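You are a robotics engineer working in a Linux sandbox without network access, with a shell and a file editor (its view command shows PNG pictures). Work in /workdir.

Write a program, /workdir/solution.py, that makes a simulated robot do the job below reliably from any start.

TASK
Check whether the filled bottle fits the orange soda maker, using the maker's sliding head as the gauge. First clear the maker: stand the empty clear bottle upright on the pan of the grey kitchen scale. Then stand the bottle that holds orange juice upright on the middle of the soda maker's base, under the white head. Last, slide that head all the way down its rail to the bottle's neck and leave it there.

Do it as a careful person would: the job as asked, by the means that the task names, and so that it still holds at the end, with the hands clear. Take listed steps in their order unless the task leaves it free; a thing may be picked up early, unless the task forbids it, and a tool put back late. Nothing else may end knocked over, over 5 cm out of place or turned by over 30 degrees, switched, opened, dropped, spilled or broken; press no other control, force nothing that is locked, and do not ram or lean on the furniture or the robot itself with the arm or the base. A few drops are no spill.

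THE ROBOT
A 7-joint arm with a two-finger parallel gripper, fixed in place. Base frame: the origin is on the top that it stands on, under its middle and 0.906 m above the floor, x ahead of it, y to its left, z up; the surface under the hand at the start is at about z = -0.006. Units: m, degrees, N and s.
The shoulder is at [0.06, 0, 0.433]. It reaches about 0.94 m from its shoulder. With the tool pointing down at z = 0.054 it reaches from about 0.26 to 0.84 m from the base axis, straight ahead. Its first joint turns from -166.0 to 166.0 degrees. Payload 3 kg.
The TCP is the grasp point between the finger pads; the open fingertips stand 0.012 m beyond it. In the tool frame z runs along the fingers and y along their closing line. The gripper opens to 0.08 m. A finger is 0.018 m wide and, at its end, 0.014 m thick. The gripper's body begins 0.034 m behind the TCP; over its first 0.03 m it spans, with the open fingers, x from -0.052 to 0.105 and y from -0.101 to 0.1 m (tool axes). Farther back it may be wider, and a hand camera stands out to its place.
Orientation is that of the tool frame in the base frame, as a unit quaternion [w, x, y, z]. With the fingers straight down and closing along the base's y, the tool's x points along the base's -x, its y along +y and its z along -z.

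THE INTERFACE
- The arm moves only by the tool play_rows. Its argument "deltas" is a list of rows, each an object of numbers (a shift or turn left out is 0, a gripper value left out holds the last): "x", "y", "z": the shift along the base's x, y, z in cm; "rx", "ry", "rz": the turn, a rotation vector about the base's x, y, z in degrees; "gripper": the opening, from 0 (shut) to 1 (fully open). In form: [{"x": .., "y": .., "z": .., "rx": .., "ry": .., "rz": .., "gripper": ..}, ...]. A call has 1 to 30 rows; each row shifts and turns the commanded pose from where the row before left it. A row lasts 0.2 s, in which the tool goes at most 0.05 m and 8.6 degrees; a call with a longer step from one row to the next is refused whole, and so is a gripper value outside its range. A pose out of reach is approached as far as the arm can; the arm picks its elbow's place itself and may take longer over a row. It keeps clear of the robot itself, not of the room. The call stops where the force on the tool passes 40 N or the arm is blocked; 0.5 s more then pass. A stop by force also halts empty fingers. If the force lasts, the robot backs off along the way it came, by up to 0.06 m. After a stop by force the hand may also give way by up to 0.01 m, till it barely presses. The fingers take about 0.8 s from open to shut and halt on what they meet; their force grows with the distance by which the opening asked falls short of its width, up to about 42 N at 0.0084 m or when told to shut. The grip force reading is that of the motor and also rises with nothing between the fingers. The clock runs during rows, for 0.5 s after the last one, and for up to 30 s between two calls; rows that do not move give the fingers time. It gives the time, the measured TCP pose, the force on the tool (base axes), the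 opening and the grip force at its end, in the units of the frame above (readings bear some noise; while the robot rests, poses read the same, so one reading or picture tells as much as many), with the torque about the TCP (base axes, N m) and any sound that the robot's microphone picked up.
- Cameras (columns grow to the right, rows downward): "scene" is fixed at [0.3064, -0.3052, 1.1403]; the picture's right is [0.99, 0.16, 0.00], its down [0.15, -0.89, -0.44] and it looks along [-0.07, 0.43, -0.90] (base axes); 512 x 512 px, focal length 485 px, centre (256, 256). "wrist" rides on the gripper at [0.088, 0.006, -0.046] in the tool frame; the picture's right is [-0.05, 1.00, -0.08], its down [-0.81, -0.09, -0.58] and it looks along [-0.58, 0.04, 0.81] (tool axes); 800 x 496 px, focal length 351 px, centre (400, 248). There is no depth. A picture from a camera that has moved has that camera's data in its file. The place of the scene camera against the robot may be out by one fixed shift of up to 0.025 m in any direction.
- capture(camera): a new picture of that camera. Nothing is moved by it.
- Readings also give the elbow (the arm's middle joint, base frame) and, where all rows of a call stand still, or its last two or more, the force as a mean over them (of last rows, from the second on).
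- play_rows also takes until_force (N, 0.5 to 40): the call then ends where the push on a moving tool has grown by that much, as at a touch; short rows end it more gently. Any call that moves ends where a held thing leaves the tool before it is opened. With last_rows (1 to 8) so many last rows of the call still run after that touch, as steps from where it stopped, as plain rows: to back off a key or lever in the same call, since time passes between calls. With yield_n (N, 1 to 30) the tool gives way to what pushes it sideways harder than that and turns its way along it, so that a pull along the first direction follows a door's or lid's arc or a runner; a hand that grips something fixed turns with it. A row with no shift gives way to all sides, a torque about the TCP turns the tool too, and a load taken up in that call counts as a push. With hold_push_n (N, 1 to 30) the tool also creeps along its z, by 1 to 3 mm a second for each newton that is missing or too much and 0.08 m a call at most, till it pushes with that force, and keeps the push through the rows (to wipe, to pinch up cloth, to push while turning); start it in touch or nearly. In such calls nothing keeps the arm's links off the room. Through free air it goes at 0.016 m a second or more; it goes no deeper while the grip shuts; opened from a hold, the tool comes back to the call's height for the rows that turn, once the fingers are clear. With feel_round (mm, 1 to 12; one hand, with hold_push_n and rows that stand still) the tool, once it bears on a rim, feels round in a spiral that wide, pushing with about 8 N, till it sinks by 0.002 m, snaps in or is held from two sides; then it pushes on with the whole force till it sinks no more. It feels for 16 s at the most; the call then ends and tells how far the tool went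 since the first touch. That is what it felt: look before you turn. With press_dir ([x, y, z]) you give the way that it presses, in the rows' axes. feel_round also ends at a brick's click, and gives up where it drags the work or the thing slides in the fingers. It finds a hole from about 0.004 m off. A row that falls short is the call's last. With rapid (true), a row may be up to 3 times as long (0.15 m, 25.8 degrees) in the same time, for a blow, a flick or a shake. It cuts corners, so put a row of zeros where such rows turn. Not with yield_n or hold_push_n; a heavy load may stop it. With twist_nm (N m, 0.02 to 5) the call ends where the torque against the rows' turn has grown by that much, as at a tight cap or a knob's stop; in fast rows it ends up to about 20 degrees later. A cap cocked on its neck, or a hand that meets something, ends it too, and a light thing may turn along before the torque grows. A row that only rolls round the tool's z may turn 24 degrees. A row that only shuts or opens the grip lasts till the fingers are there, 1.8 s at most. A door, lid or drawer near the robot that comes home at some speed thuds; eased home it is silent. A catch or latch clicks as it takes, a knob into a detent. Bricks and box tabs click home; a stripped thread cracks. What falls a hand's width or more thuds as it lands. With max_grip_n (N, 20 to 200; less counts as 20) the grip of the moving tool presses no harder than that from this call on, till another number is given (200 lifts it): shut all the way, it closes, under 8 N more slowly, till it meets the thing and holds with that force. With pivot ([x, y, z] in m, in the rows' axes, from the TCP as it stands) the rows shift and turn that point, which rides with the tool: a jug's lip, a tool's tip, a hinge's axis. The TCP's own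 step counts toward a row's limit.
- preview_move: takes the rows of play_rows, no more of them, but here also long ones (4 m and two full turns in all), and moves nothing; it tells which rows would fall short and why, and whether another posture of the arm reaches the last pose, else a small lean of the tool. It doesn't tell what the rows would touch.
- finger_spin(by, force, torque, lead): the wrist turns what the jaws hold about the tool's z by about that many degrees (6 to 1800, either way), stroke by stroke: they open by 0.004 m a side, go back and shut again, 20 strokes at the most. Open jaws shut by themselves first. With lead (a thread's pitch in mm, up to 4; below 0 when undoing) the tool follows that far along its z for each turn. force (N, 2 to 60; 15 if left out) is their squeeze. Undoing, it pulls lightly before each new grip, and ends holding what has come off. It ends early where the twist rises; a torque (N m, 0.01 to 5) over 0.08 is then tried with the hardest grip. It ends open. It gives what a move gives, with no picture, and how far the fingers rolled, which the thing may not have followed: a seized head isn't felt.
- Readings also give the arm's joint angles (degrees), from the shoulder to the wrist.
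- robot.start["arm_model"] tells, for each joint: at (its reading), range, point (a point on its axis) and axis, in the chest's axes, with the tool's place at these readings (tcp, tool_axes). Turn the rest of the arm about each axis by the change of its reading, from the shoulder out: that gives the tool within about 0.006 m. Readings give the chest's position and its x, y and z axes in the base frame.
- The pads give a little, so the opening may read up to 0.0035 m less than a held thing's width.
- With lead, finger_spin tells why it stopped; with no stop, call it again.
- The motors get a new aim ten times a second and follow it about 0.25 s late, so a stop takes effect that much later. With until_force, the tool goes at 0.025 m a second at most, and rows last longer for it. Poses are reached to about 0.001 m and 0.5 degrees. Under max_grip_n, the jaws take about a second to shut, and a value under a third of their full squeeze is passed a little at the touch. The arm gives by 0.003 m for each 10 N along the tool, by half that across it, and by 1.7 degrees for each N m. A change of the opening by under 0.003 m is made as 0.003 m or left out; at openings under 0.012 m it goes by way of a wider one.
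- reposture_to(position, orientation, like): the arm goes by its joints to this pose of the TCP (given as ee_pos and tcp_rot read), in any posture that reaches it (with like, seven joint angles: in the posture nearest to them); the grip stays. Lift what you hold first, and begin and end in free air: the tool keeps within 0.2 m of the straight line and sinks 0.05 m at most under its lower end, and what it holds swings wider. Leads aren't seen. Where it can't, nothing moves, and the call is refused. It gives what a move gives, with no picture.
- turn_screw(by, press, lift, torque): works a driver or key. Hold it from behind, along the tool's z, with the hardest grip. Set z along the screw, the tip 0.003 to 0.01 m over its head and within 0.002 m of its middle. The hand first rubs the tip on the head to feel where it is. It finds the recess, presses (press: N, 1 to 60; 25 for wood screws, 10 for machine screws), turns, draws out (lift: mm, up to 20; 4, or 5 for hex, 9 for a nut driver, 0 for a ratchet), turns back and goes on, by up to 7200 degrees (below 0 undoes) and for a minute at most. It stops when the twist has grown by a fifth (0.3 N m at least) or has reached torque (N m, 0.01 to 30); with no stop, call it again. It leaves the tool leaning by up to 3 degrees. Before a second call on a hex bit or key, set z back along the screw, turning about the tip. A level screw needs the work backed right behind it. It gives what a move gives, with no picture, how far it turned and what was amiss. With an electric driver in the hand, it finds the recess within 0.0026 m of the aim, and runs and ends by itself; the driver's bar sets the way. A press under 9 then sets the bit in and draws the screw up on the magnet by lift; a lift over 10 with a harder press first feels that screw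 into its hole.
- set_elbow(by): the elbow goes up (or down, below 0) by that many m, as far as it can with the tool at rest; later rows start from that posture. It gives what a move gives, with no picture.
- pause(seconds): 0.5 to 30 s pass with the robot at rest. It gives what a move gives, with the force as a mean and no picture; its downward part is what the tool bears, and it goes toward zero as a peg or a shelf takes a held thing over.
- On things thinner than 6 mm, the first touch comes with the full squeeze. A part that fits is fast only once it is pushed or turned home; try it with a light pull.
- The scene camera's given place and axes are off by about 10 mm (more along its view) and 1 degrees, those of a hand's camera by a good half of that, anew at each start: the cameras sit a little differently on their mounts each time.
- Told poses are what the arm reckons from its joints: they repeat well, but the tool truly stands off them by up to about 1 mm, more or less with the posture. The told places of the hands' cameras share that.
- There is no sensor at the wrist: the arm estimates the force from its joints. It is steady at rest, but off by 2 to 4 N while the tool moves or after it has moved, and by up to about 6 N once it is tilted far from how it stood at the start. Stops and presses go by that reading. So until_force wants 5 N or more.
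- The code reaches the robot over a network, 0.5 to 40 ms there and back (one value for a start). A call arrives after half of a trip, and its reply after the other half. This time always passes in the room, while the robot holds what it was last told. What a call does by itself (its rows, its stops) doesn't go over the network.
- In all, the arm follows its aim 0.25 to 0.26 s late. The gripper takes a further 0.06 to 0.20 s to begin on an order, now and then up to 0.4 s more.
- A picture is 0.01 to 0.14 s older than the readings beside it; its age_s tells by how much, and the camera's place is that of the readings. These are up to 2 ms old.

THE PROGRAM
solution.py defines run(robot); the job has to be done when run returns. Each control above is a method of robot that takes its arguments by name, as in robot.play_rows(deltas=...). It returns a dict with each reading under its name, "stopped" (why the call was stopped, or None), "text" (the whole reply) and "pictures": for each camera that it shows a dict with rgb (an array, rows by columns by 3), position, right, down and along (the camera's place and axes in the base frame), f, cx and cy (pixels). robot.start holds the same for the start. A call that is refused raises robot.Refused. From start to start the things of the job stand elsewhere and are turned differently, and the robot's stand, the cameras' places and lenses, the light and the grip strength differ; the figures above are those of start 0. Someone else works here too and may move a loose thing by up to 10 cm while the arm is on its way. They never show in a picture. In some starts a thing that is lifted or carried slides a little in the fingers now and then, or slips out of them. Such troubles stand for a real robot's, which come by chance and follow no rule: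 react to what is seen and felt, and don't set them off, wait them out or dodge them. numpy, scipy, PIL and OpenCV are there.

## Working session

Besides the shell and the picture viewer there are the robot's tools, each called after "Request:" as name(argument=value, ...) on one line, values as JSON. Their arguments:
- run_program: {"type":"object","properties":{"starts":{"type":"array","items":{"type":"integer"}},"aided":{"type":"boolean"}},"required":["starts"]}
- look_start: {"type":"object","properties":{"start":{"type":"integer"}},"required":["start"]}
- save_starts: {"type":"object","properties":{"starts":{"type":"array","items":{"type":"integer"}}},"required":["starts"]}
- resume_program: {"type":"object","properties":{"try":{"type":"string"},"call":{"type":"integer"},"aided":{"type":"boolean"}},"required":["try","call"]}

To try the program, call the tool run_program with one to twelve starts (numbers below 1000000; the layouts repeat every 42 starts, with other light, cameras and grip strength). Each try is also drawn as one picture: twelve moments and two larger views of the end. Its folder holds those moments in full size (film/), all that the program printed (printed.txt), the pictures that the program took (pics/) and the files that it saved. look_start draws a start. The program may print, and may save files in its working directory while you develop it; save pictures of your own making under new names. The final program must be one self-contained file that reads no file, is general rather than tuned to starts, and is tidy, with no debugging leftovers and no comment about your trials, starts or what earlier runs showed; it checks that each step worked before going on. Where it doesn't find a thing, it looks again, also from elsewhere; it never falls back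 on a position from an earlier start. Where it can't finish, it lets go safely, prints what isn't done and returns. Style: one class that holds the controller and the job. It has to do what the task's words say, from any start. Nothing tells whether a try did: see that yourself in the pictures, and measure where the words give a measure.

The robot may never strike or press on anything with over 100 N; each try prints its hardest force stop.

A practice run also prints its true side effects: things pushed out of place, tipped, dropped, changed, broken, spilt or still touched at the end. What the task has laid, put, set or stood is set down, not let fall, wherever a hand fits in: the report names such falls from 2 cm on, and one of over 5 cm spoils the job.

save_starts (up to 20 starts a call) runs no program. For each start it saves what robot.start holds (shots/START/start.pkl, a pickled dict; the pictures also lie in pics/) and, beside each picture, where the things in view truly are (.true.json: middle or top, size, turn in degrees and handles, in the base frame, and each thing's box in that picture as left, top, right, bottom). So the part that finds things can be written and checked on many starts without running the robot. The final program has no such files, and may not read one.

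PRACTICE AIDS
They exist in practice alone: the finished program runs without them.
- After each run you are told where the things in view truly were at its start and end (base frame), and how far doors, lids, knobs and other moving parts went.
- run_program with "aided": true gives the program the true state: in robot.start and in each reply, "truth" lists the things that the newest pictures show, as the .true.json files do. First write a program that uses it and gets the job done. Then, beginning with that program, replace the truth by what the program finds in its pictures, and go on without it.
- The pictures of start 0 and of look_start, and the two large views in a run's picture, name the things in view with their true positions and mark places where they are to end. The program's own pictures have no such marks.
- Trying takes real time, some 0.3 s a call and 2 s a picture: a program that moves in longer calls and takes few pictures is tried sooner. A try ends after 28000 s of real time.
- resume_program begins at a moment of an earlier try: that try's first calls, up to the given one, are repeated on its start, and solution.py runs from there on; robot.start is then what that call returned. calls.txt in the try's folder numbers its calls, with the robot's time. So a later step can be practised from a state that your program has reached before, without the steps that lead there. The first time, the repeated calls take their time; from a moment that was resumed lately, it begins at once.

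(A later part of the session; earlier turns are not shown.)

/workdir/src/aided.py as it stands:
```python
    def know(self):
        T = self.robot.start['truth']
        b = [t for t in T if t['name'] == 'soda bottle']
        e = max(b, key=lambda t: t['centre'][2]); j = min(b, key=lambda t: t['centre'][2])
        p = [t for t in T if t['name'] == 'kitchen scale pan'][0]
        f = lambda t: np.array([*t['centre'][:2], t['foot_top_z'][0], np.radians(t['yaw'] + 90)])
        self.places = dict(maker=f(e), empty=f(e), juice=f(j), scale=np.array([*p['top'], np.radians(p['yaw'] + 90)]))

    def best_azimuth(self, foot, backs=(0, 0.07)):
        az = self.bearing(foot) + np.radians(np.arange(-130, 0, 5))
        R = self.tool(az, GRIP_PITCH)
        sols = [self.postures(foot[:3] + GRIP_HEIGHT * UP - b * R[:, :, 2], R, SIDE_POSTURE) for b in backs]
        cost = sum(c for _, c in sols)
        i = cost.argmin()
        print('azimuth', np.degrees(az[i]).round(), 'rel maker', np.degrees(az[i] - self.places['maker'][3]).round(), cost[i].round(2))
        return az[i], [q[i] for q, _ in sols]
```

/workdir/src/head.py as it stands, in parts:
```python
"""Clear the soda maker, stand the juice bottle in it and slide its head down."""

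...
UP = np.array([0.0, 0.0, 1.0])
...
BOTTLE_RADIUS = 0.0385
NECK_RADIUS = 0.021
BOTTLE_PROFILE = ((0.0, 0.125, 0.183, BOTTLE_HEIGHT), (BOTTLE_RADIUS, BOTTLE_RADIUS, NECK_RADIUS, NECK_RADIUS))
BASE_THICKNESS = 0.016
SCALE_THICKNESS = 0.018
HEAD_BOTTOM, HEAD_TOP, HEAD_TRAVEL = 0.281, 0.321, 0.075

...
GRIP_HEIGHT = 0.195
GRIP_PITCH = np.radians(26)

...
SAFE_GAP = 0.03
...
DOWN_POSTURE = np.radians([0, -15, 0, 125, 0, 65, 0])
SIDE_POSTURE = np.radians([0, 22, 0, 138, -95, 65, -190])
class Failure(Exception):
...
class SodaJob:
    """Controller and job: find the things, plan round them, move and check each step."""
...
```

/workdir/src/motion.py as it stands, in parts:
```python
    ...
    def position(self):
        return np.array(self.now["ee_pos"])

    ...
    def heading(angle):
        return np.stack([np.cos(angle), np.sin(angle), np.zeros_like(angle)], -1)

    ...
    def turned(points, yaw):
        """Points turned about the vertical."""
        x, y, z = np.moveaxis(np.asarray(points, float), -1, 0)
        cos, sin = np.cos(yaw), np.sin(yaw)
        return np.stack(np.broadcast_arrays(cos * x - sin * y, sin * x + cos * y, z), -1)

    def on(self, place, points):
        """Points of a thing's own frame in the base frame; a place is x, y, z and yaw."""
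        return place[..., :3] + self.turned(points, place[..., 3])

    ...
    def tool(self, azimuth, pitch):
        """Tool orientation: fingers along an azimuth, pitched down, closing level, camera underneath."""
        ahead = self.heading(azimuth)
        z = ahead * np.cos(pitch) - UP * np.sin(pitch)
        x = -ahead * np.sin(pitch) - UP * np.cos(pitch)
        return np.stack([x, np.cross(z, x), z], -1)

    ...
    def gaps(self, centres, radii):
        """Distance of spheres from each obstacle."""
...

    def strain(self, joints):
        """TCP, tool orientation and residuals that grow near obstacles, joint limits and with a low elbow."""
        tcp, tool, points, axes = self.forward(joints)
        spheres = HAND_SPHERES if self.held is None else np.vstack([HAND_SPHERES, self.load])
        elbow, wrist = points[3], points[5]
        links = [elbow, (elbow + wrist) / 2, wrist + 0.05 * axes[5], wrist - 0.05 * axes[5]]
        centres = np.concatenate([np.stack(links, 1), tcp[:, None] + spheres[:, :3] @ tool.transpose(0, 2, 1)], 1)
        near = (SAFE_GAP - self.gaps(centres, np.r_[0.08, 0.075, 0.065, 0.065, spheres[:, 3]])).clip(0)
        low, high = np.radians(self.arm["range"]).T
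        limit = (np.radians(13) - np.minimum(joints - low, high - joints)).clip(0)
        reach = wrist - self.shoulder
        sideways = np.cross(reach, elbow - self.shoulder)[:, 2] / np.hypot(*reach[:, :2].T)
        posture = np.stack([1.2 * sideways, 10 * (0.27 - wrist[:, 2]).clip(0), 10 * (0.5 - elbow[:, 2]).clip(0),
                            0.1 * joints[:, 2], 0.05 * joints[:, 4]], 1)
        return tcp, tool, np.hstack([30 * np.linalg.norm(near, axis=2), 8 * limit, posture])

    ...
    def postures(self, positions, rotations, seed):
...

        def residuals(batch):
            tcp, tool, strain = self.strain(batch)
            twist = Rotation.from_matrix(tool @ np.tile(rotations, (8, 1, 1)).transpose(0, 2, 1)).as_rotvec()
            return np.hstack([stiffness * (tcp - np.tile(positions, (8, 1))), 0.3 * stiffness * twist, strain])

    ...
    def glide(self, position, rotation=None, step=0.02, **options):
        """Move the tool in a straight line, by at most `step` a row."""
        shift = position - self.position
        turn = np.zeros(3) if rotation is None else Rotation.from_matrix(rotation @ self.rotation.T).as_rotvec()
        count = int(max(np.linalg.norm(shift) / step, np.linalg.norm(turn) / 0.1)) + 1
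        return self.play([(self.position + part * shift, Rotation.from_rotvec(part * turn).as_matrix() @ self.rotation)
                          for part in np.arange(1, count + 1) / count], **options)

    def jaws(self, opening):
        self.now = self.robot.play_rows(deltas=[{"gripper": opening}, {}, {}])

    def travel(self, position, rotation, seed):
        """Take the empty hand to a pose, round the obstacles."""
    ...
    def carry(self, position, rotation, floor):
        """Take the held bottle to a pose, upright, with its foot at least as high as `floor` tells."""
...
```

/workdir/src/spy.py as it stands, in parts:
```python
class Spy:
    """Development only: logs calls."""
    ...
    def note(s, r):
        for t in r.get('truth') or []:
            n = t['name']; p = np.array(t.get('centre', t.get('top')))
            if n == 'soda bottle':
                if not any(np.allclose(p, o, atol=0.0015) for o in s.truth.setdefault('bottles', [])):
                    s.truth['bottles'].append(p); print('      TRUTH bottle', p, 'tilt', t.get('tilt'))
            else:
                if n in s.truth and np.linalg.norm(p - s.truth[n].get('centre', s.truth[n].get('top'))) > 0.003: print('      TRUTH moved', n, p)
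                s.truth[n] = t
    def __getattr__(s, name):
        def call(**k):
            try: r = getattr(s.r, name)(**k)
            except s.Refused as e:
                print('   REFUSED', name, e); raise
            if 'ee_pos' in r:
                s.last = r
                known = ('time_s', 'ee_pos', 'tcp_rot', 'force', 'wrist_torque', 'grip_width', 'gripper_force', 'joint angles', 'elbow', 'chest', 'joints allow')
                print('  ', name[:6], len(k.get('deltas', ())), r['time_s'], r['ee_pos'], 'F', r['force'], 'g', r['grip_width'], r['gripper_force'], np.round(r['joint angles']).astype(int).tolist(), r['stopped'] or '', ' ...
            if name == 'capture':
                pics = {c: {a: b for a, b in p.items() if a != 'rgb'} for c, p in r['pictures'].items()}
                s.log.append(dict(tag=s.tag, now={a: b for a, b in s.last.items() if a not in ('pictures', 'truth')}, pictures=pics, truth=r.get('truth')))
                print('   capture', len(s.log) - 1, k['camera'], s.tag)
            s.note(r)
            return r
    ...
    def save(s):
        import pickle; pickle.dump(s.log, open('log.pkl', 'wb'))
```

```bash
cd /workdir; grep -v -e TRUTH -e capture runs/004_start3/printed.txt | head -42 | cut -c1-135; cd runs/004_start3/pics; python3 - <<'E'
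import cv2,glob,numpy as np
w=sorted(glob.glob('*wrist.png'));s=sorted(glob.glob('*scene.png'))
a=np.hstack([cv2.imread(w[1]),cv2.imread(w[3])])
b=np.hstack([cv2.resize(cv2.imread(s[i])[130:290,220:380],None,fx=2.5,fy=2.5,interpolation=cv2.INTER_CUBIC) for i in (1,2,4,8)])
cv2.imwrite('/workdir/dev/m.png',np.vstack([a,b]))
E
```

```text
   repost 0 2.5 [0.3938, 0.3822, 0.44] F [0.7, 0.2, -0.4] g 0.08 0.1 [56, -6, -2, 124, -16, 65, -2]  
   repost 0 4.4 [0.3931, 0.3979, 0.3542] F [0.2, 0.3, -0.3] g 0.08 0.0 [57, 2, 1, 129, -36, 55, -51]  
   repost 0 6.1 [0.396, 0.3903, 0.2914] F [0.2, -0.5, -0.6] g 0.08 0.0 [86, 9, -28, 134, -51, 48, -91]  
   repost 0 7.3 [0.3847, 0.3992, 0.2625] F [0.8, -1.0, 0.3] g 0.08 0.0 [96, 14, -36, 135, -57, 42, -111]  
   repost 0 8.7 [0.3837, 0.3915, 0.224] F [-0.1, 0.5, -0.8] g 0.08 0.1 [102, 21, -42, 137, -70, 36, -140]  
   repost 0 10.6 [0.4105, 0.3999, 0.2248] F [-1.2, 1.7, -0.7] g 0.08 0.0 [120, 37, -62, 136, -88, 24, -190]  
   repost 0 11.6 [0.4208, 0.3953, 0.2346] F [-0.7, 0.6, -1.5] g 0.08 0.1 [124, 42, -67, 136, -91, 22, -201]  
   play_r 4 12.9 [0.484, 0.3944, 0.2042] F [-0.8, 0.4, 1.2] g 0.08 0.1 [110, 50, -61, 126, -100, 16, -192]  
   play_r 3 14.7 [0.484, 0.3944, 0.204] F [-0.8, 0.5, 1.5] g 0.0436 23.9 [110, 50, -61, 126, -100, 16, -192]  mean force: [-0.68, 0.57,
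   play_r 1 15.5 [0.4844, 0.3952, 0.2078] F [-1.1, 0.9, -1.5] g 0.0436 24.1 [110, 50, -62, 126, -100, 17, -192]  
   play_r 2 16.4 [0.4836, 0.3959, 0.2084] F [-1.3, -0.1, -1.8] g 0.0436 24.6 [113, 53, -62, 126, -99, 22, -189]  
   play_r 23 19.0 [0.4843, 0.3948, 0.2245] F [-1.0, -0.1, -1.7] g 0.0436 24.2 [115, 51, -64, 127, -99, 22, -191] stopped in row 10: the
TOUCH 0 20 [ 0.0003 -0.0002  0.2155] [-1.0, -0.1, -1.7] [0.03, -0.35, -0.2]
   play_r 2 20.0 [0.4829, 0.3951, 0.2087] F [-0.4, -1.3, -0.1] g 0.0436 23.9 [111, 50, -62, 126, -100, 16, -192]  
   play_r 23 22.0 [0.483, 0.3953, 0.2186] F [-1.3, 0.0, -2.0] g 0.0436 24.3 [112, 49, -63, 127, -100, 17, -193] stopped in row 8: the f
TOUCH 0 26 [-0.001   0.0003  0.2096] [-1.3, 0.0, -2.0] [-0.04, -0.47, -0.02]
   play_r 1 22.8 [0.4845, 0.3952, 0.2075] F [1.5, -0.3, -1.3] g 0.0436 23.8 [108, 48, -62, 125, -98, 12, -196]  
   play_r 24 24.2 [0.4845, 0.395, 0.2115] F [0.1, -0.2, -2.3] g 0.0436 24.0 [109, 48, -62, 126, -97, 13, -198] stopped in row 4: the fo
TOUCH 0 30 [0.0005 0.     0.2025] [0.1, -0.2, -2.3] [-0.01, -0.53, 0.08]
   play_r 4 25.5 [0.4839, 0.3945, 0.208] F [-0.7, 0.7, -0.8] g 0.0436 24.4 [107, 44, -55, 129, -140, 31, -165]  
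   play_r 24 28.0 [0.4837, 0.3951, 0.222] F [-0.3, 0.5, -2.8] g 0.0436 23.5 [108, 42, -57, 130, -140, 30, -166] stopped in row 9: the f
TOUCH 18 20 [-0.0003  0.0001  0.213 ] [-0.3, 0.5, -2.8] [-0.07, -0.33, -0.16]
   play_r 2 28.9 [0.4844, 0.3952, 0.2081] F [0.6, 1.1, -1.0] g 0.0436 24.6 [104, 42, -55, 127, -143, 24, -166]  
   play_r 23 30.6 [0.4845, 0.3949, 0.2146] F [-0.5, 0.8, -3.0] g 0.0436 23.8 [105, 41, -56, 127, -143, 24, -166] stopped in row 6: the 
TOUCH 18 26 [ 0.0005 -0.0001  0.2056] [-0.5, 0.8, -3.0] [-0.05, -0.26, -0.12]
   play_r 1 31.4 [0.4837, 0.3951, 0.2083] F [-0.1, 0.8, -2.8] g 0.0436 24.3 [102, 41, -54, 125, -145, 19, -167]  
   play_r 23 32.6 [0.4832, 0.3951, 0.2098] F [-3.0, 0.1, -4.0] g 0.0436 24.0 [103, 41, -54, 125, -144, 19, -167] stopped in row 3: the 
TOUCH 18 30 [-0.0008  0.0001  0.2008] [-3.0, 0.1, -4.0] [0.11, -0.61, -0.2]
   play_r 4 34.0 [0.4851, 0.3948, 0.2079] F [-1.9, 1.3, -2.6] g 0.0436 23.7 [115, 58, -68, 125, -97, 8, -190]  
   play_r 7 35.3 [0.4843, 0.3956, 0.2039] F [-1.9, 0.8, -0.1] g 0.0436 23.8 [115, 58, -67, 125, -97, 8, -189] stopped in row 4: the for
   play_r 3 36.9 [0.4843, 0.3956, 0.2039] F [-1.7, 0.9, -0.8] g 0.0796 0.1 [115, 58, -67, 125, -97, 8, -189]  mean force: [-1.66, 0.94,
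   play_r 4 38.2 [0.4209, 0.394, 0.2344] F [-0.2, 0.1, -2.0] g 0.0796 0.1 [128, 50, -72, 136, -88, 14, -200]  
   repost 0 40.8 [0.3738, 0.394, 0.1658] F [-0.7, 0.2, -0.9] g 0.0796 0.1 [102, 32, -42, 135, -69, 26, -143]  
   repost 0 42.7 [0.3525, 0.3931, 0.1652] F [0.5, 0.4, -1.5] g 0.0796 0.1 [87, 25, -26, 135, -51, 33, -96]  
   repost 0 44.1 [0.3438, 0.3876, 0.1746] F [1.2, 0.6, -1.1] g 0.0796 0.0 [78, 22, -18, 134, -40, 38, -66]  
   repost 0 45.2 [0.3576, 0.4093, 0.2131] F [-0.3, -0.3, 0.1] g 0.0796 0.1 [77, 18, -18, 132, -30, 40, -49]  
   repost 0 46.7 [0.3948, 0.4638, 0.3222] F [0.3, 0.5, -1.3] g 0.0796 0.1 [66, 11, -9, 123, -21, 44, -18]  
   repost 0 47.6 [0.411, 0.4634, 0.3464] F [-0.9, -0.2, 0.1] g 0.0796 0.0 [65, 10, -10, 121, -17, 46, -8]  
   repost 0 49.6 [0.4838, 0.3955, 0.3823] F [0.5, 0.4, -0.2] g 0.0796 0.2 [42, 8, 2, 116, 0, 56, 43]  
   play_r 3 51.3 [0.4837, 0.3956, 0.3822] F [0.5, 0.4, -0.2] g 0.0 18.9 [42, 8, 2, 116, 0, 56, 43]  mean force: [0.5, 0.42, -0.21]
   play_r 28 56.6 [0.4841, 0.3947, 0.3393] F [-0.8, 0.9, -0.2] g 0.0 18.3 [41, 11, 2, 118, 0, 51, 43] stopped in row 24: the force on t
HEAD [ 0.0001 -0.0003  0.3303]
```

View /workdir/dev/m.png

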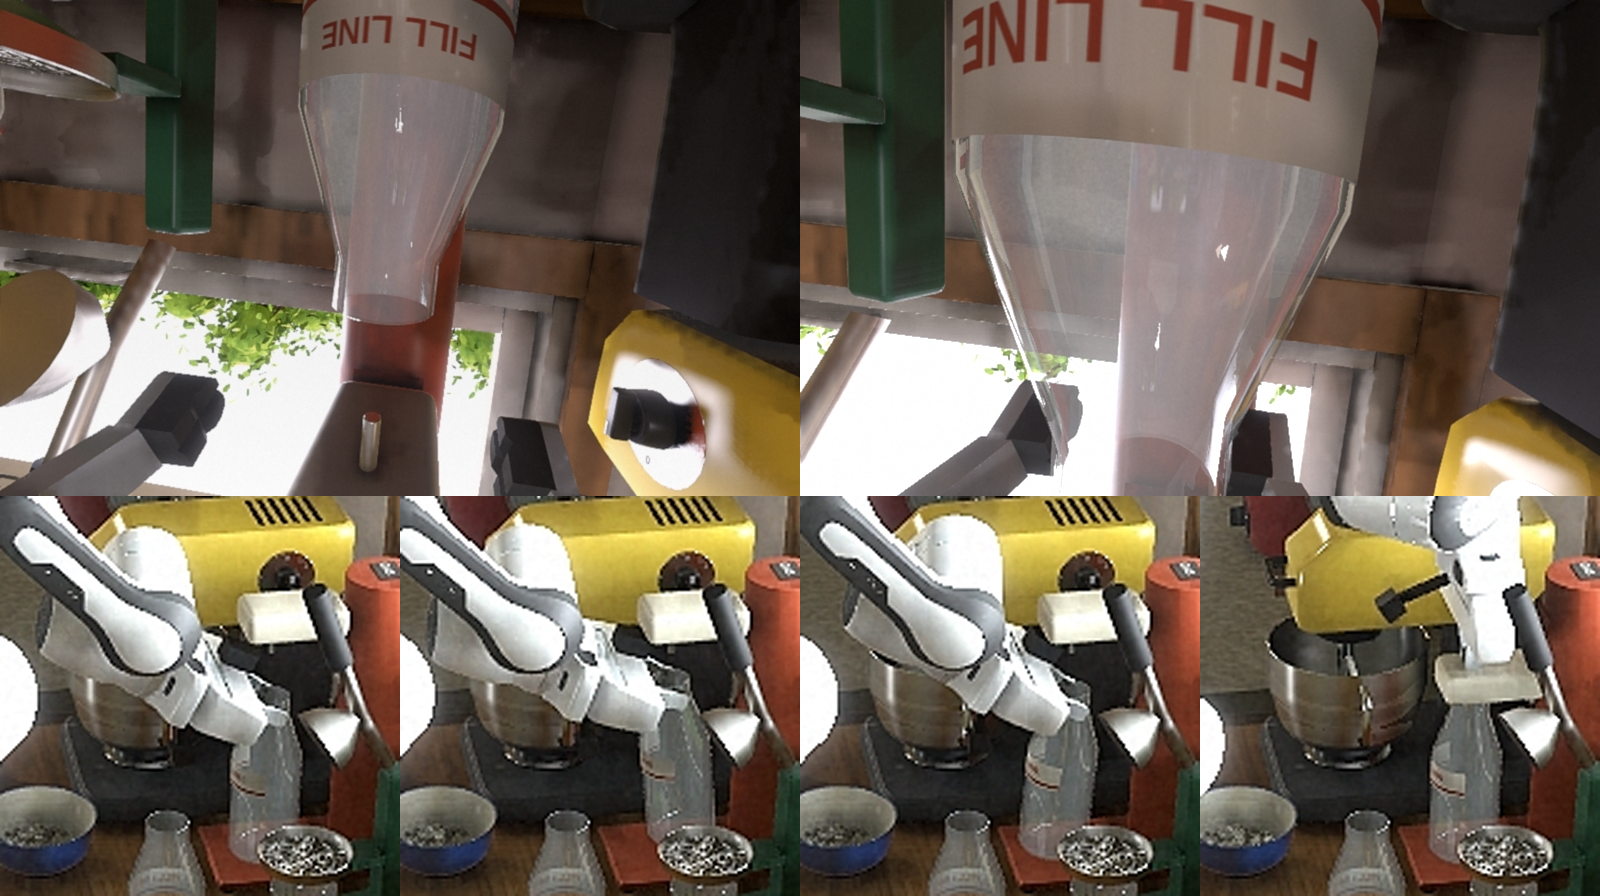

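```bash
cd /workdir; python3 - <<'E'
s=open('src/head.py').read()
s=s.replace("np.radians(26)","np.radians(20)").replace("NECK_RADIUS = 0.021","NECK_RADIUS = 0.022").replace("0.281, 0.321","0.283, 0.319")
open('src/head.py','w').write(s)
s=open('src/motion.py').read()
s=s.replace('''        def residuals(batch):
            return self.strain(batch)[2]
''','''        lowest = min(position[2], self.position[2]) + 0.01

        def residuals(batch):
            tcp, _, strain = self.strain(batch, 2 * SAFE_GAP)
            return np.hstack([strain, 30 * (lowest - tcp[:, 2:]).clip(0)])
''').replace("def strain(self, joints):","def strain(self, joints, gap=SAFE_GAP):").replace("(SAFE_GAP - self.gaps(centres, np.r_[0.08, 0.075, 0.065, 0.065, spheres[:, 3]])).clip(0)","(1 - self.gaps(centres, np.r_[0.08, 0.075, 0.065, 0.065, spheres[:, 3]]) / gap).clip(0)").replace("30 * np.linalg.norm(near, axis=2)","np.linalg.norm(near, axis=2)")
open('src/motion.py','w').write(s)
s=open('src/spy.py').read()
s=s.replace("if n in s.truth and np","if n in s.truth and n not in ('lemon half', 'egg', 'jar') and np").replace("r['stopped'] or '', ","").replace("'joints allow')","'joints allow', 'mean force', 'stops so far')")
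s=s.replace("        for t in r.get('truth') or []:\n","        if r.get('truth'): s.newest = r['truth']\n        for t in r.get('truth') or []:\n")
open('src/spy.py','w').write(s)
E
cat > src/exp2.py <<'E'
    def snap(self, tag, scene=False):
        self.robot.tag = tag
        self.now = self.robot.pause(seconds=0.6)
        self.robot.capture(camera='wrist'); self.update()
        if scene:
            self.robot.capture(camera='scene'); self.update()

    def update(self):
        f = lambda t: np.array([*t['centre'][:2], t['foot_top_z'][0], 0])
        for t in self.robot.newest:
            if t['name'] == 'kitchen scale pan': self.places['scale'] = np.array([*t['top'], np.radians(t['yaw'] + 90)])
        b = [f(t) for t in self.robot.newest if t['name'] == 'soda bottle']
        if self.held: self.places[self.held][:3] = self.position - GRIP_HEIGHT * UP
        d = lambda n, p: np.linalg.norm(self.places[n][:3] - p[:3])
        if len(b) == 2:
            if d('empty', b[0]) ** .5 + d('juice', b[1]) ** .5 > d('empty', b[1]) ** .5 + d('juice', b[0]) ** .5: b = b[::-1]
            self.places['empty'], self.places['juice'] = b
        elif b:
            self.places[min(('empty', 'juice'), key=lambda n: d(n, b[0]))] = b[0]

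    def pick(self, name, az=None):
        for attempt in range(3):
            foot = self.places[name].copy()
            a = self.best_azimuth(foot, (0, 0.09))[0] if az is None else az
            R = self.tool(a, GRIP_PITCH); p = foot[:3] + GRIP_HEIGHT * UP
            self.travel(p - 0.09 * R[:, 2], R, SIDE_POSTURE); self.snap('pre ' + name, True)
            if np.linalg.norm(self.places[name][:3] - foot[:3]) > 0.005: continue
            self.glide(p, R); self.snap('at ' + name)
            if np.linalg.norm(self.places[name][:3] - foot[:3]) > 0.005:
                self.glide(p - 0.09 * R[:, 2]); continue
            self.jaws(0)
            self.held = name
            self.load = np.array([(*(R.T @ UP * (h - GRIP_HEIGHT)), r) for h, r in ((0.02, 0.041), (0.065, 0.041), (0.11, 0.041), (0.15, 0.032), (0.19, 0.024))])
            self.glide(p + 0.008 * UP, R, step=0.004); self.snap('held ' + name)
            if self.now['grip_width'] > 0.03: return R
            self.held = None; self.jaws(1); self.glide(p - 0.09 * R[:, 2])
        raise Failure('pick')

    def put(self, p, R):
        self.glide(p - 0.008 * UP, R, step=0.002, until_force=7)
        self.snap('down ' + self.held)
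        self.jaws(1); name, self.held = self.held, None
        self.glide(self.position - 0.09 * R[:, 2], R); self.snap('left ' + name, True)

    def check(self, ok):
        if not ok:
            self.snap('trouble', True); self.now = self.robot.pause(seconds=2); self.snap('trouble', True)
            if self.now['grip_width'] < 0.03: raise Failure('lost')

    def work(self):
        bs = np.radians([65, 20, -25, -70])
        for b, tw in zip(bs[::-1], np.radians([20, -15, 15, -20])):
            self.travel(self.shoulder * (1, 1, 0) + 0.38 * self.heading(b) + 0.52 * UP, self.tool(b + tw, np.radians(110)), DOWN_POSTURE); self.snap('survey')
        self.know(); self.update(); m = self.places['maker']
        for p, az, pitch in (((-0.1, -0.16, 0.46), 65, 88), ((-0.16, -0.04, 0.36), 15, 80), ((-0.14, 0.04, 0.42), -45, 100)):
            self.travel(self.on(m, p), self.tool(m[3] + np.radians(az), np.radians(pitch)), DOWN_POSTURE); self.snap('maker')
        rel = self.turned(self.places['juice'][:3] - m[:3], -m[3])
        if rel[1] > -0.135:
            R = self.pick('juice', m[3] - np.radians(25))
            p = self.on(m, (-0.14, -0.15, GRIP_HEIGHT - BASE_THICKNESS)); R = self.tool(m[3] - np.radians(45), GRIP_PITCH)
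            self.check(self.glide(p + 0.008 * UP, R)); self.put(p, R)
        R = self.pick('empty', m[3] + np.radians(3))
        self.check(self.glide(self.position - 0.08 * self.heading(m[3]), R))
        s = self.places['scale'].copy()
        a = self.best_azimuth(s, (0, 0.09))[0]; R = self.tool(a, GRIP_PITCH); p = s[:3] + GRIP_HEIGHT * UP
        self.check(self.glide(self.position + 0.04 * UP))
        start = self.position
        floor = lambda foot: m[2] + np.minimum(0.14, 0.05 + 2 * np.minimum(np.linalg.norm(foot[:, :2] - start[:2], axis=1), np.linalg.norm(foot[:, :2] - p[:2], axis=1)))
        self.check(self.carry(p + 0.05 * UP, R, floor)); self.snap('over scale', True)
        p = self.places['scale'][:3] + GRIP_HEIGHT * UP
        self.check(self.glide(p + 0.02 * UP, R)); self.put(p, R)
        R = self.pick('juice')
        self.check(self.glide(self.position + 0.018 * UP))
        R = self.tool(m[3] + np.radians(3), GRIP_PITCH); p = m[:3] + GRIP_HEIGHT * UP
        self.check(self.carry(p + 0.012 * UP - 0.12 * self.heading(m[3]), R, lambda foot: np.full(len(foot), m[2] + 0.012))); self.snap('before maker', True)
        self.check(self.glide(p + 0.01 * UP, R)); self.put(p, R)
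        R = self.tool(m[3], np.radians(90)); p = self.on(m, (0, 0, HEAD_TOP + 0.012))
        self.travel(self.on(m, (-0.12, -0.04, 0.38)), self.tool(m[3] + np.radians(25), np.radians(80)), DOWN_POSTURE); self.snap('head up')
        self.travel(p + 0.04 * UP, R, DOWN_POSTURE); self.jaws(0)
        self.glide(p + 0.005 * UP, R)
        self.glide(p - 0.066 * UP, R, step=0.004, until_force=32)
        self.glide(p - 0.085 * UP, R, step=0.001, until_force=12)
        print('HEAD', self.position - m[:3])
        self.glide(p + 0.04 * UP); self.jaws(1)
        self.travel(self.on(m, (-0.12, -0.04, 0.38)), self.tool(m[3] + np.radians(25), np.radians(80)), DOWN_POSTURE); self.snap('head down')
E
cat > src/devrun.py <<'E'


def run(robot):
    import io, contextlib, traceback
    np.set_printoptions(precision=4, suppress=True, linewidth=200)
    out = io.StringIO()
    with contextlib.redirect_stdout(out):
        spy = Spy(robot)
        try:
            SodaJob(spy).work()
        except Exception:
            print(traceback.format_exc())
        spy.save()
    open('trace.txt', 'w').write(out.getvalue())
    print(out.getvalue().strip().split('\n')[-1])
E
cat src/head.py src/motion.py src/aided.py src/exp2.py src/spy.py src/devrun.py > solution.py
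```

```text
(no output)
```

Request:
run_program(starts=[3,4], aided=true)

```text
start 3: the program ran to its end; ended at 7 s after 5 calls; force stops 0; side effects: none; picture: runs/005_start3/film.png
truly, at the start (base frame, m): soda bottle middle [0.484, 0.395, 0.112], turned -90.0 degrees; kitchen scale pan top [0.273, -0.17, 0.011], turned -99.0 degrees; soda bottle middle [0.328, 0.171, 0.096], turned -173.0 degrees; soda maker head middle [0.506, 0.396, 0.31], slid to 0.0004 (shut 0.0, open 0.075); soda maker gas button middle [0.609, 0.396, 0.355], slid to -0.0 (shut 0.0, open 0.003); citrus press lever middle [0.507, 0.21, 0.305], turned to 59.9 degrees (shut -8.0, open 70.0); stand mixer speed dial middle [0.539, 0.548, 0.281], turned to 0.0 degrees (shut 0.0, open 120.0); stand mixer head middle [0.464, 0.621, 0.278], turned to -0.0 degrees (shut 0.0, open 50.0); soda maker middle [0.539, 0.396, 0.173], turned -90.0 degrees
truly, at the end (base frame, m): soda bottle middle [0.484, 0.395, 0.112], turned -90.0 degrees; kitchen scale pan top [0.273, -0.17, 0.011], turned -99.0 degrees; soda bottle middle [0.328, 0.171, 0.096], turned -173.0 degrees; soda maker head middle [0.506, 0.396, 0.31], slid to 0.0004 (shut 0.0, open 0.075); jar lid middle [0.234, -0.427, 0.104], turned -89.0 degrees; jar lid middle [0.235, -0.527, 0.104], turned -89.0 degrees
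truly, parts that move: soda maker head slides from 0 (shut) to 75 (open) mm: 0.4 at the start, 0.4 to 0.4 on the way, 0.4 at the end; soda maker gas button slides from 0 (shut) to 3 (open) mm: -0 at the start, -0 to -0 on the way, -0 at the end; citrus press lever turns from -8 (shut) to 70 (open) degrees: 59.9 at the start, 59.9 to 59.9 on the way, 59.9 at the end; stand mixer speed dial turns from 0 (shut) to 120 (open) degrees: 0 at the start, 0 to 0 on the way, 0 at the end; stand mixer head turns from 0 (shut) to 50 (open) degrees: -0 at the start, -0 to -0 on the way, -0 at the end; kitchen window sash slides from 0 (shut) to 305 (open) mm: -0 at the start, -0 to -0 on the way, -0 at the end; kitchen window lock turns from 0 (shut) to 90 (open) degrees: 0 at the start, 0 to 0 on the way, 0 at the end; churn crank turns from 0 (shut) to 360 (open) degrees: -0 at the start, -0 to -0 on the way, -0 at the end
KeyError: 'empty'

start 4: the program ran to its end; ended at 5 s after 4 calls; force stops 0; side effects: none; picture: runs/005_start4/film.png
truly, at the start (base frame, m): soda bottle middle [0.445, 0.413, 0.112], turned -83.0 degrees; kitchen scale pan top [0.277, -0.168, 0.011], turned -86.0 degrees; soda bottle middle [0.321, 0.373, 0.096], turned -144.0 degrees; soda maker base top [0.445, 0.413, 0.009], turned -83.0 degrees; soda maker head middle [0.466, 0.416, 0.31], slid to 0.0004 (shut 0.0, open 0.075); citrus press lever middle [0.5, 0.21, 0.305], turned to 59.9 degrees (shut -8.0, open 70.0); soda maker gas button middle [0.569, 0.428, 0.356], slid to -0.0 (shut 0.0, open 0.003); kitchen window sash middle [0.745, 0.013, 0.477], slid to -0.0 (shut 0.0, open 0.305)
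truly, at the end (base frame, m): soda bottle middle [0.445, 0.413, 0.112], turned -83.0 degrees; kitchen scale pan top [0.277, -0.168, 0.011], turned -86.0 degrees; soda bottle middle [0.321, 0.373, 0.096], turned -144.0 degrees; soda maker base top [0.445, 0.413, 0.009], turned -83.0 degrees; soda maker head middle [0.466, 0.416, 0.31], slid to 0.0004 (shut 0.0, open 0.075); jar lid middle [0.254, -0.416, 0.105], turned -87.0 degrees; jar lid middle [0.259, -0.516, 0.105], turned -87.0 degrees
truly, parts that move: soda maker head slides from 0 (shut) to 75 (open) mm: 0.4 at the start, 0.4 to 0.4 on the way, 0.4 at the end; citrus press lever turns from -8 (shut) to 70 (open) degrees: 59.9 at the start, 59.9 to 59.9 on the way, 59.9 at the end; soda maker gas button slides from 0 (shut) to 3 (open) mm: -0 at the start, -0 to -0 on the way, -0 at the end; kitchen window sash slides from 0 (shut) to 305 (open) mm: -0 at the start, -0 to -0 on the way, -0 at the end; pepper mill crank turns from 0 (shut) to 360 (open) degrees: -0 at the start, -0 to -0 on the way, -0 at the end; churn crank turns from 0 (shut) to 360 (open) degrees: -0 at the start, -0 to -0 on the way, -0 at the end
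KeyError: 'empty'
```

```bash
cd /workdir; sed -i "s/^    def update(self):/&\n        if 'maker' not in self.places: return/" src/exp2.py; cat src/head.py src/motion.py src/aided.py src/exp2.py src/spy.py src/devrun.py > solution.py
```

```text
(no output)
```

Request:
run_program(starts=[3,4], aided=true)

```text
start 3: the program ran to its end; ended at 141 s after 105 calls; force stops 0; side effects: none; picture: runs/006_start3/film.png
truly, at the start (base frame, m): soda bottle middle [0.484, 0.395, 0.112], turned -90.0 degrees; kitchen scale pan top [0.273, -0.17, 0.011], turned -99.0 degrees; soda bottle middle [0.328, 0.171, 0.096], turned -173.0 degrees; soda maker head middle [0.506, 0.396, 0.31], slid to 0.0004 (shut 0.0, open 0.075); soda maker gas button middle [0.609, 0.396, 0.355], slid to -0.0 (shut 0.0, open 0.003); citrus press lever middle [0.507, 0.21, 0.305], turned to 59.9 degrees (shut -8.0, open 70.0); stand mixer speed dial middle [0.539, 0.548, 0.281], turned to 0.0 degrees (shut 0.0, open 120.0); stand mixer head middle [0.464, 0.621, 0.278], turned to -0.0 degrees (shut 0.0, open 50.0); soda maker middle [0.539, 0.396, 0.173], turned -90.0 degrees
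truly, at the end (base frame, m): soda bottle middle [0.273, -0.168, 0.114], turned 159.0 degrees; kitchen scale pan top [0.273, -0.17, 0.011], turned -99.0 degrees; soda bottle middle [0.484, 0.395, 0.112], turned -98.0 degrees; soda maker head middle [0.506, 0.396, 0.235], slid to 0.075 (shut 0.0, open 0.075); citrus press lever middle [0.507, 0.21, 0.305], turned to 59.9 degrees (shut -8.0, open 70.0); soda maker gas button middle [0.609, 0.396, 0.355], slid to -0.0 (shut 0.0, open 0.003); stand mixer speed dial middle [0.539, 0.548, 0.281], turned to 0.0 degrees (shut 0.0, open 120.0); stand mixer head middle [0.464, 0.621, 0.278], turned to -0.0 degrees (shut 0.0, open 50.0); soda maker middle [0.539, 0.396, 0.173], turned -90.0 degrees; stand mixer beater middle [0.384, 0.62, 0.124], turned to 0.0 degrees (shut 0.0, open 180.0); mixer bowl middle [0.384, 0.601, 0.108], turned -89.0 degrees; citrus press middle [0.505, 0.209, 0.1], turned -79.0 degrees; drinking glass middle [0.483, 0.205, 0.044], turned -79.0 degrees; rice bowl middle [0.223, 0.432, 0.026], turned -140.0 degrees; lemon half middle [0.225, 0.218, 0.019], turned -89.0 degrees; stand mixer middle [0.454, 0.62, 0.105], turned -89.0 degrees
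truly, parts that move: soda maker head slides from 0 (shut) to 75 (open) mm: 0.4 at the start, 0.4 to 75 on the way, 75 at the end; soda maker gas button slides from 0 (shut) to 3 (open) mm: -0 at the start, -0 to -0 on the way, -0 at the end; citrus press lever turns from -8 (shut) to 70 (open) degrees: 59.9 at the start, 59.9 to 59.9 on the way, 59.9 at the end; stand mixer speed dial turns from 0 (shut) to 120 (open) degrees: 0 at the start, 0 to 0 on the way, 0 at the end; stand mixer head turns from 0 (shut) to 50 (open) degrees: -0 at the start, -0 to -0 on the way, -0 at the end; kitchen window sash slides from 0 (shut) to 305 (open) mm: -0 at the start, -0 to -0 on the way, -0 at the end; kitchen window lock turns from 0 (shut) to 90 (open) degrees: 0 at the start, 0 to 0 on the way, 0 at the end; churn crank turns from 0 (shut) to 360 (open) degrees: -0 at the start, -0 to -0 on the way, -0 at the end
   capture 26 wrist head down

start 4: the program ran to its end; ended at 155 s after 124 calls; force stops 0; side effects: none; picture: runs/006_start4/film.png
truly, at the start (base frame, m): soda bottle middle [0.445, 0.413, 0.112], turned -83.0 degrees; kitchen scale pan top [0.277, -0.168, 0.011], turned -86.0 degrees; soda bottle middle [0.321, 0.373, 0.096], turned -144.0 degrees; soda maker base top [0.445, 0.413, 0.009], turned -83.0 degrees; soda maker head middle [0.466, 0.416, 0.31], slid to 0.0004 (shut 0.0, open 0.075); citrus press lever middle [0.5, 0.21, 0.305], turned to 59.9 degrees (shut -8.0, open 70.0); soda maker gas button middle [0.569, 0.428, 0.356], slid to -0.0 (shut 0.0, open 0.003); kitchen window sash middle [0.745, 0.013, 0.477], slid to -0.0 (shut 0.0, open 0.305)
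truly, at the end (base frame, m): soda bottle middle [0.277, -0.168, 0.114], turned 154.0 degrees; kitchen scale pan top [0.277, -0.168, 0.011], turned -86.0 degrees; soda bottle middle [0.443, 0.416, 0.112], turned -103.0 degrees; soda maker base top [0.445, 0.413, 0.009], turned -83.0 degrees; soda maker head middle [0.466, 0.416, 0.236], slid to 0.075 (shut 0.0, open 0.075); citrus press lever middle [0.5, 0.21, 0.305], turned to 59.9 degrees (shut -8.0, open 70.0); soda maker gas button middle [0.569, 0.428, 0.356], slid to -0.0 (shut 0.0, open 0.003); stand mixer speed dial middle [0.512, 0.573, 0.281], turned to 0.0 degrees (shut 0.0, open 120.0); stand mixer head middle [0.434, 0.641, 0.279], turned to -0.0 degrees (shut 0.0, open 50.0); soda maker middle [0.5, 0.42, 0.173], turned -83.0 degrees; stand mixer beater middle [0.353, 0.636, 0.124], turned to 0.0 degrees (shut 0.0, open 180.0); mixer bowl middle [0.354, 0.618, 0.109], turned -87.0 degrees; citrus press middle [0.498, 0.209, 0.101], turned -54.0 degrees; lemon half middle [0.232, 0.222, 0.019], turned -64.0 degrees; rice bowl middle [0.181, 0.457, 0.026], turned -120.0 degrees; drinking glass middle [0.48, 0.196, 0.045], turned -54.0 degrees
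truly, parts that move: soda maker head slides from 0 (shut) to 75 (open) mm: 0.4 at the start, 0.4 to 75 on the way, 75 at the end; citrus press lever turns from -8 (shut) to 70 (open) degrees: 59.9 at the start, 59.9 to 59.9 on the way, 59.9 at the end; soda maker gas button slides from 0 (shut) to 3 (open) mm: -0 at the start, -0 to -0 on the way, -0 at the end; kitchen window sash slides from 0 (shut) to 305 (open) mm: -0 at the start, -0 to -0 on the way, -0 at the end; pepper mill crank turns from 0 (shut) to 360 (open) degrees: -0 at the start, -0 to -0 on the way, -0 at the end; churn crank turns from 0 (shut) to 360 (open) degrees: -0 at the start, -0 to -0 on the way, -0 at the end; stand mixer head turns from 0 (shut) to 50 (open) degrees: -0 at the start, -0 to -0 on the way, -0 at the end; stand mixer speed dial turns from 0 (shut) to 120 (open) degrees: 0 at the start, 0 to 0 on the way, 0 at the end
   capture 33 wrist head down
```

```bash
cd /workdir; grep -v capture runs/006_start4/trace.txt | grep -v pause | cut -c1-170 | tail -n +12
```

```text
   repost 0 25.9 [0.3009, 0.4359, 0.4284] F [-1.7, 0.7, -3.2] g 0.08 0.0 [47, -9, 10, 129, 14, 59, 88] 
   repost 0 29.7 [0.2788, 0.3945, 0.3657] F [-1.5, 0.3, -0.7] g 0.08 0.0 [50, -4, 13, 131, -4, 68, 31] 
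   repost 0 31.7 [0.2606, 0.3538, 0.3148] F [-1.2, -0.7, 0.8] g 0.08 0.0 [53, 3, 17, 133, -22, 76, -26] 
   repost 0 33.7 [0.2527, 0.3335, 0.2886] F [0.5, -1.3, -0.1] g 0.08 0.0 [48, 10, 30, 135, -40, 85, -83] 
      TRUTH moved orange half [0.203 0.114 0.022]
   repost 0 35.8 [0.2605, 0.3437, 0.2626] F [0.8, -1.1, 1.0] g 0.08 0.1 [44, 20, 40, 136, -60, 92, -140] 
      TRUTH moved orange half [0.166 0.191 0.022]
      TRUTH moved orange half [0.203 0.114 0.022]
   repost 0 37.8 [0.2402, 0.3996, 0.2187] F [-0.4, -1.0, -1.1] g 0.08 0.1 [40, 35, 50, 134, -82, 99, -197] 
      TRUTH moved orange half [0.166 0.191 0.022]
   play_r 5 40.4 [0.3216, 0.3724, 0.1883] F [1.9, -0.6, -1.3] g 0.08 0.0 [35, 35, 42, 136, -92, 93, -197] 
   play_r 3 43.0 [0.3215, 0.3727, 0.1885] F [1.7, -0.3, -0.9] g 0.0438 23.9 [35, 35, 42, 136, -92, 93, -197] 
   play_r 2 43.9 [0.3205, 0.3722, 0.1956] F [0.1, -2.2, -5.7] g 0.0438 24.3 [34, 34, 43, 136, -91, 92, -197] 
      TRUTH bottle [0.32  0.373 0.103] tilt 0
   play_r 7 47.0 [0.3247, 0.2474, 0.196] F [0.4, -1.7, -5.5] g 0.0438 23.9 [25, 28, 43, 146, -78, 90, -189] 
      TRUTH bottle [0.324 0.248 0.104] tilt 1
      TRUTH moved orange half [0.203 0.114 0.022]
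   play_r 9 48.8 [0.3246, 0.2479, 0.1883] F [0.7, 0.1, -3.9] g 0.0438 24.5 [26, 29, 42, 145, -78, 91, -188] stopped in row 7: the force on the tool changed by as much as 
      TRUTH bottle [0.323 0.248 0.096] tilt 0
      TRUTH moved orange half [0.166 0.191 0.022]
      TRUTH moved orange half [0.203 0.114 0.022]
      TRUTH moved orange half [0.166 0.191 0.022]
      TRUTH moved orange half [0.203 0.114 0.022]
      TRUTH moved orange half [0.166 0.191 0.022]
      TRUTH moved orange half [0.203 0.114 0.022]
   play_r 3 51.5 [0.3247, 0.2479, 0.1883] F [1.1, 0.4, 0.1] g 0.0798 0.0 [26, 29, 42, 145, -78, 91, -188] 
      TRUTH moved orange half [0.166 0.191 0.022]
      TRUTH moved orange half [0.203 0.114 0.022]
   play_r 5 53.0 [0.2577, 0.2998, 0.2193] F [-0.1, -1.5, -2.0] g 0.0798 0.1 [33, 29, 49, 140, -67, 97, -189] 
      TRUTH moved orange half [0.166 0.191 0.022]
      TRUTH moved orange half [0.203 0.114 0.022]
      TRUTH moved orange half [0.166 0.191 0.022]
      TRUTH moved orange half [0.203 0.114 0.022]
      TRUTH moved orange half [0.166 0.191 0.022]
      TRUTH moved orange half [0.203 0.114 0.022]
      TRUTH moved orange half [0.166 0.191 0.022]
      TRUTH moved orange half [0.203 0.114 0.022]
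   repost 0 56.4 [0.3285, 0.3605, 0.2624] F [-0.4, -2.1, -1.5] g 0.0798 0.0 [63, 15, 14, 143, -85, 80, -193] 
   repost 0 58.2 [0.3615, 0.3985, 0.235] F [1.1, -1.7, -2.1] g 0.0798 0.1 [95, 17, -27, 144, -112, 54, -197] 
   play_r 5 60.9 [0.4453, 0.4128, 0.2033] F [-0.9, -1.0, -1.8] g 0.0798 0.1 [86, 29, -29, 132, -121, 46, -192] 
   play_r 3 63.5 [0.445, 0.4127, 0.2036] F [-1.4, -1.6, -1.2] g 0.0437 24.2 [86, 29, -29, 132, -121, 46, -192] 
   play_r 3 64.6 [0.4449, 0.4133, 0.2122] F [-0.2, -1.2, -2.7] g 0.0437 24.1 [86, 28, -29, 133, -120, 46, -193] 
      TRUTH bottle [0.445 0.413 0.12 ] tilt 0
   play_r 5 67.2 [0.3657, 0.4034, 0.2122] F [1.0, -0.7, -3.7] g 0.0437 24.1 [94, 22, -26, 142, -112, 54, -193] 
      TRUTH bottle [0.366 0.403 0.12 ] tilt 0
azimuth -108.0 rel maker -115.0 0.96
   play_r 2 68.4 [0.3657, 0.4031, 0.2525] F [0.6, -0.5, -2.9] g 0.0437 24.4 [94, 14, -28, 144, -112, 54, -200] 
      TRUTH bottle [0.366 0.403 0.161] tilt 0
   play_r 30 77.4 [0.2673, -0.0777, 0.3441] F [0.3, -1.5, -0.6] g 0.0433 23.0 [25, -17, -7, 162, -40, 98, -201] 
      TRUTH bottle [ 0.268 -0.077  0.252] tilt 0
   play_r 14 80.7 [0.2769, -0.1672, 0.2558] F [-0.2, -1.6, -0.7] g 0.0433 23.0 [15, -4, -16, 168, -69, 76, -195] 
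      TRUTH bottle [ 0.277 -0.167  0.164] tilt 0
   play_r 2 82.7 [0.277, -0.1679, 0.2264] F [0.4, -1.0, 0.2] g 0.0433 23.0 [15, 4, -16, 166, -70, 72, -191] 
      TRUTH bottle [ 0.277 -0.167  0.134] tilt 0
   play_r 15 85.8 [0.2776, -0.1683, 0.2064] F [-1.0, -1.8, 0.6] g 0.0433 22.9 [15, 9, -16, 164, -71, 69, -188] stopped in row 13: the force on the tool changed by as much
      TRUTH bottle [ 0.278 -0.167  0.114] tilt 0
   play_r 3 88.4 [0.2769, -0.1685, 0.2063] F [0.0, -0.9, 2.2] g 0.08 0.0 [15, 10, -16, 164, -70, 70, -187] 
   play_r 5 89.9 [0.3024, -0.0873, 0.2373] F [-0.5, -1.6, 1.3] g 0.08 0.0 [22, 5, -7, 161, -53, 78, -193] 
      TRUTH moved jar lid [ 0.254 -0.416  0.105]
azimuth -52.0 rel maker -59.0 1.33
   repost 0 92.8 [0.3023, -0.1439, 0.282] F [-0.6, -1.6, -0.2] g 0.08 0.0 [16, 0, -13, 157, -52, 85, -194] 
   repost 0 94.0 [0.3905, -0.1418, 0.3563] F [-1.5, -1.2, 0.5] g 0.08 0.0 [15, -8, -13, 147, -52, 86, -193] 
   repost 0 95.9 [0.5008, 0.0176, 0.5051] F [-1.5, 0.3, 0.5] g 0.08 0.0 [29, -15, -5, 131, -52, 88, -194] 
   repost 0 96.8 [0.5004, 0.0984, 0.5288] F [-0.8, -1.1, 0.9] g 0.08 0.1 [33, -15, 0, 128, -52, 88, -194] 
   repost 0 98.0 [0.4446, 0.2529, 0.5113] F [-0.9, -3.0, -0.2] g 0.08 0.0 [46, -10, 7, 126, -50, 89, -195] 
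   repost 0 99.2 [0.3192, 0.3473, 0.3549] F [0.2, -0.4, -0.8] g 0.08 0.1 [56, 6, 18, 130, -50, 89, -195] 
      TRUTH moved orange half [0.166 0.191 0.022]
   repost 0 100.9 [0.2746, 0.3413, 0.2759] F [0.0, -2.8, -0.4] g 0.08 0.1 [65, 16, 15, 132, -49, 89, -195] 
      TRUTH moved orange half [0.203 0.114 0.022]
   repost 0 101.9 [0.2705, 0.3143, 0.2191] F [0.2, -1.0, 1.0] g 0.08 0.1 [66, 25, 12, 131, -49, 90, -196] 
      TRUTH moved orange half [0.166 0.191 0.022]
      TRUTH moved orange half [0.203 0.114 0.022]
      TRUTH moved orange half [0.166 0.191 0.022]
      TRUTH moved orange half [0.203 0.114 0.022]
      TRUTH moved orange half [0.166 0.191 0.022]
      TRUTH moved orange half [0.203 0.114 0.022]
      TRUTH moved orange half [0.166 0.191 0.022]
      TRUTH moved orange half [0.203 0.114 0.022]
   play_r 5 104.5 [0.3233, 0.2474, 0.1876] F [-0.5, -2.9, -0.8] g 0.08 0.1 [60, 25, 8, 139, -58, 81, -193] 
      TRUTH moved orange half [0.166 0.191 0.022]
      TRUTH moved orange half [0.203 0.114 0.022]
      TRUTH moved orange half [0.166 0.191 0.022]
      TRUTH moved orange half [0.203 0.114 0.022]
      TRUTH moved orange half [0.166 0.191 0.022]
      TRUTH moved orange half [0.203 0.114 0.022]
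   play_r 3 107.3 [0.3232, 0.2479, 0.1879] F [-0.2, -1.2, 1.0] g 0.0432 23.9 [60, 25, 8, 139, -58, 81, -193] 
      TRUTH moved orange half [0.166 0.191 0.022]
      TRUTH moved orange half [0.203 0.114 0.022]
   play_r 3 108.4 [0.3229, 0.2478, 0.1957] F [-0.2, -1.8, -5.3] g 0.043 23.8 [60, 24, 8, 140, -58, 82, -193] 
      TRUTH moved orange half [0.166 0.191 0.022]
      TRUTH moved orange half [0.203 0.114 0.022]
      TRUTH moved orange half [0.166 0.191 0.022]
      TRUTH moved orange half [0.203 0.114 0.022]
      TRUTH moved orange half [0.166 0.191 0.022]
      TRUTH moved orange half [0.203 0.114 0.022]
   play_r 1 110.2 [0.3228, 0.2478, 0.2134] F [-0.2, -1.4, -4.7] g 0.043 23.7 [60, 21, 9, 141, -57, 82, -195] 
      TRUTH bottle [0.323 0.249 0.122] tilt 1
      TRUTH moved orange half [0.166 0.191 0.022]
      TRUTH moved orange half [0.203 0.114 0.022]
   play_r 16 114.8 [0.3257, 0.3981, 0.2164] F [1.3, -0.6, -5.8] g 0.0429 23.1 [62, 17, 10, 146, -112, 66, -197] 
      TRUTH bottle [0.324 0.4   0.124] tilt 1
   play_r 7 118.0 [0.4448, 0.4128, 0.2136] F [-0.1, -0.1, -8.1] g 0.0429 23.3 [57, 24, 1, 135, -124, 57, -200] 
      TRUTH bottle [0.443 0.414 0.122] tilt 1
   play_r 9 120.0 [0.4451, 0.413, 0.205] F [-0.2, 1.0, -6.2] g 0.0429 23.6 [57, 25, 1, 134, -124, 57, -199] stopped in row 8: the force on the tool changed by as much as 
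      TRUTH bottle [0.443 0.414 0.113] tilt 1
   play_r 3 122.6 [0.4452, 0.4131, 0.2049] F [1.1, -0.6, -0.3] g 0.08 0.0 [57, 25, 1, 134, -124, 57, -199] 
      TRUTH bottle [0.443 0.416 0.112] tilt 0
   play_r 5 124.1 [0.3614, 0.3982, 0.2353] F [0.3, -0.8, -1.7] g 0.08 0.1 [62, 15, 6, 145, -115, 61, -199] 
   repost 0 127.8 [0.3189, 0.3665, 0.2559] F [0.2, -0.8, -1.1] g 0.08 0.1 [60, 6, 10, 148, -87, 56, -146] 
   repost 0 129.8 [0.3085, 0.3542, 0.2897] F [-0.7, 0.4, -0.2] g 0.08 0.1 [57, -3, 10, 148, -60, 51, -92] 
   repost 0 131.7 [0.3045, 0.3555, 0.3278] F [0.5, 0.1, -1.1] g 0.08 0.0 [57, -10, 5, 148, -34, 47, -38] 
   repost 0 133.7 [0.3257, 0.3586, 0.379] F [-0.9, 1.3, -2.0] g 0.08 0.1 [50, -17, 5, 148, -8, 42, 16] 
   repost 0 134.8 [0.3311, 0.3582, 0.3894] F [-1.9, 0.7, -3.4] g 0.08 0.0 [49, -18, 5, 147, -3, 42, 24] 
   repost 0 137.9 [0.4454, 0.4131, 0.3805] F [-1.7, -0.4, 0.0] g 0.08 0.0 [44, 6, 3, 119, 0, 55, 40] 
   play_r 3 139.8 [0.4454, 0.4131, 0.3807] F [-1.5, 0.1, -0.3] g 0.0 16.1 [44, 6, 3, 119, 0, 55, 40] 
   play_r 2 140.7 [0.4446, 0.4128, 0.3441] F [-0.9, 1.5, -0.9] g 0.0 16.7 [44, 8, 4, 121, 0, 50, 40] 
   play_r 18 144.8 [0.4447, 0.4131, 0.2776] F [-3.1, -1.8, 5.4] g 0.0 16.7 [44, 15, 4, 124, -2, 41, 41] 
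      TRUTH moved soda maker head [0.466 0.416 0.247]
   play_r 23 148.8 [0.4447, 0.4129, 0.2659] F [-2.0, -0.9, 0.6] g 0.0 16.2 [44, 16, 4, 124, -2, 40, 41] stopped in row 17: the force on the tool changed by as much as was
      TRUTH moved soda maker head [0.466 0.416 0.236]
HEAD [-0.0003 -0.0001  0.2569]
   play_r 6 150.5 [0.4444, 0.4125, 0.3801] F [-0.6, 0.6, -1.2] g 0.0 15.5 [43, 6, 4, 119, -1, 55, 41] 
   play_r 3 152.4 [0.4447, 0.4126, 0.3801] F [-1.1, 0.5, -0.9] g 0.0798 0.0 [43, 6, 4, 119, -1, 55, 40] 
   repost 0 154.4 [0.3306, 0.3586, 0.3898] F [-0.2, -0.6, -1.2] g 0.0798 0.0 [50, -18, 4, 148, -4, 41, 24] 
```

```bash
cd /workdir; sed -i "s/n not in ('lemon half', 'egg', 'jar')/not any(w in n for w in ('half', 'egg', 'jar'))/" src/spy.py; cat src/head.py src/motion.py src/aided.py src/exp2.py src/spy.py src/devrun.py > solution.py
```

```text
(no output)
```

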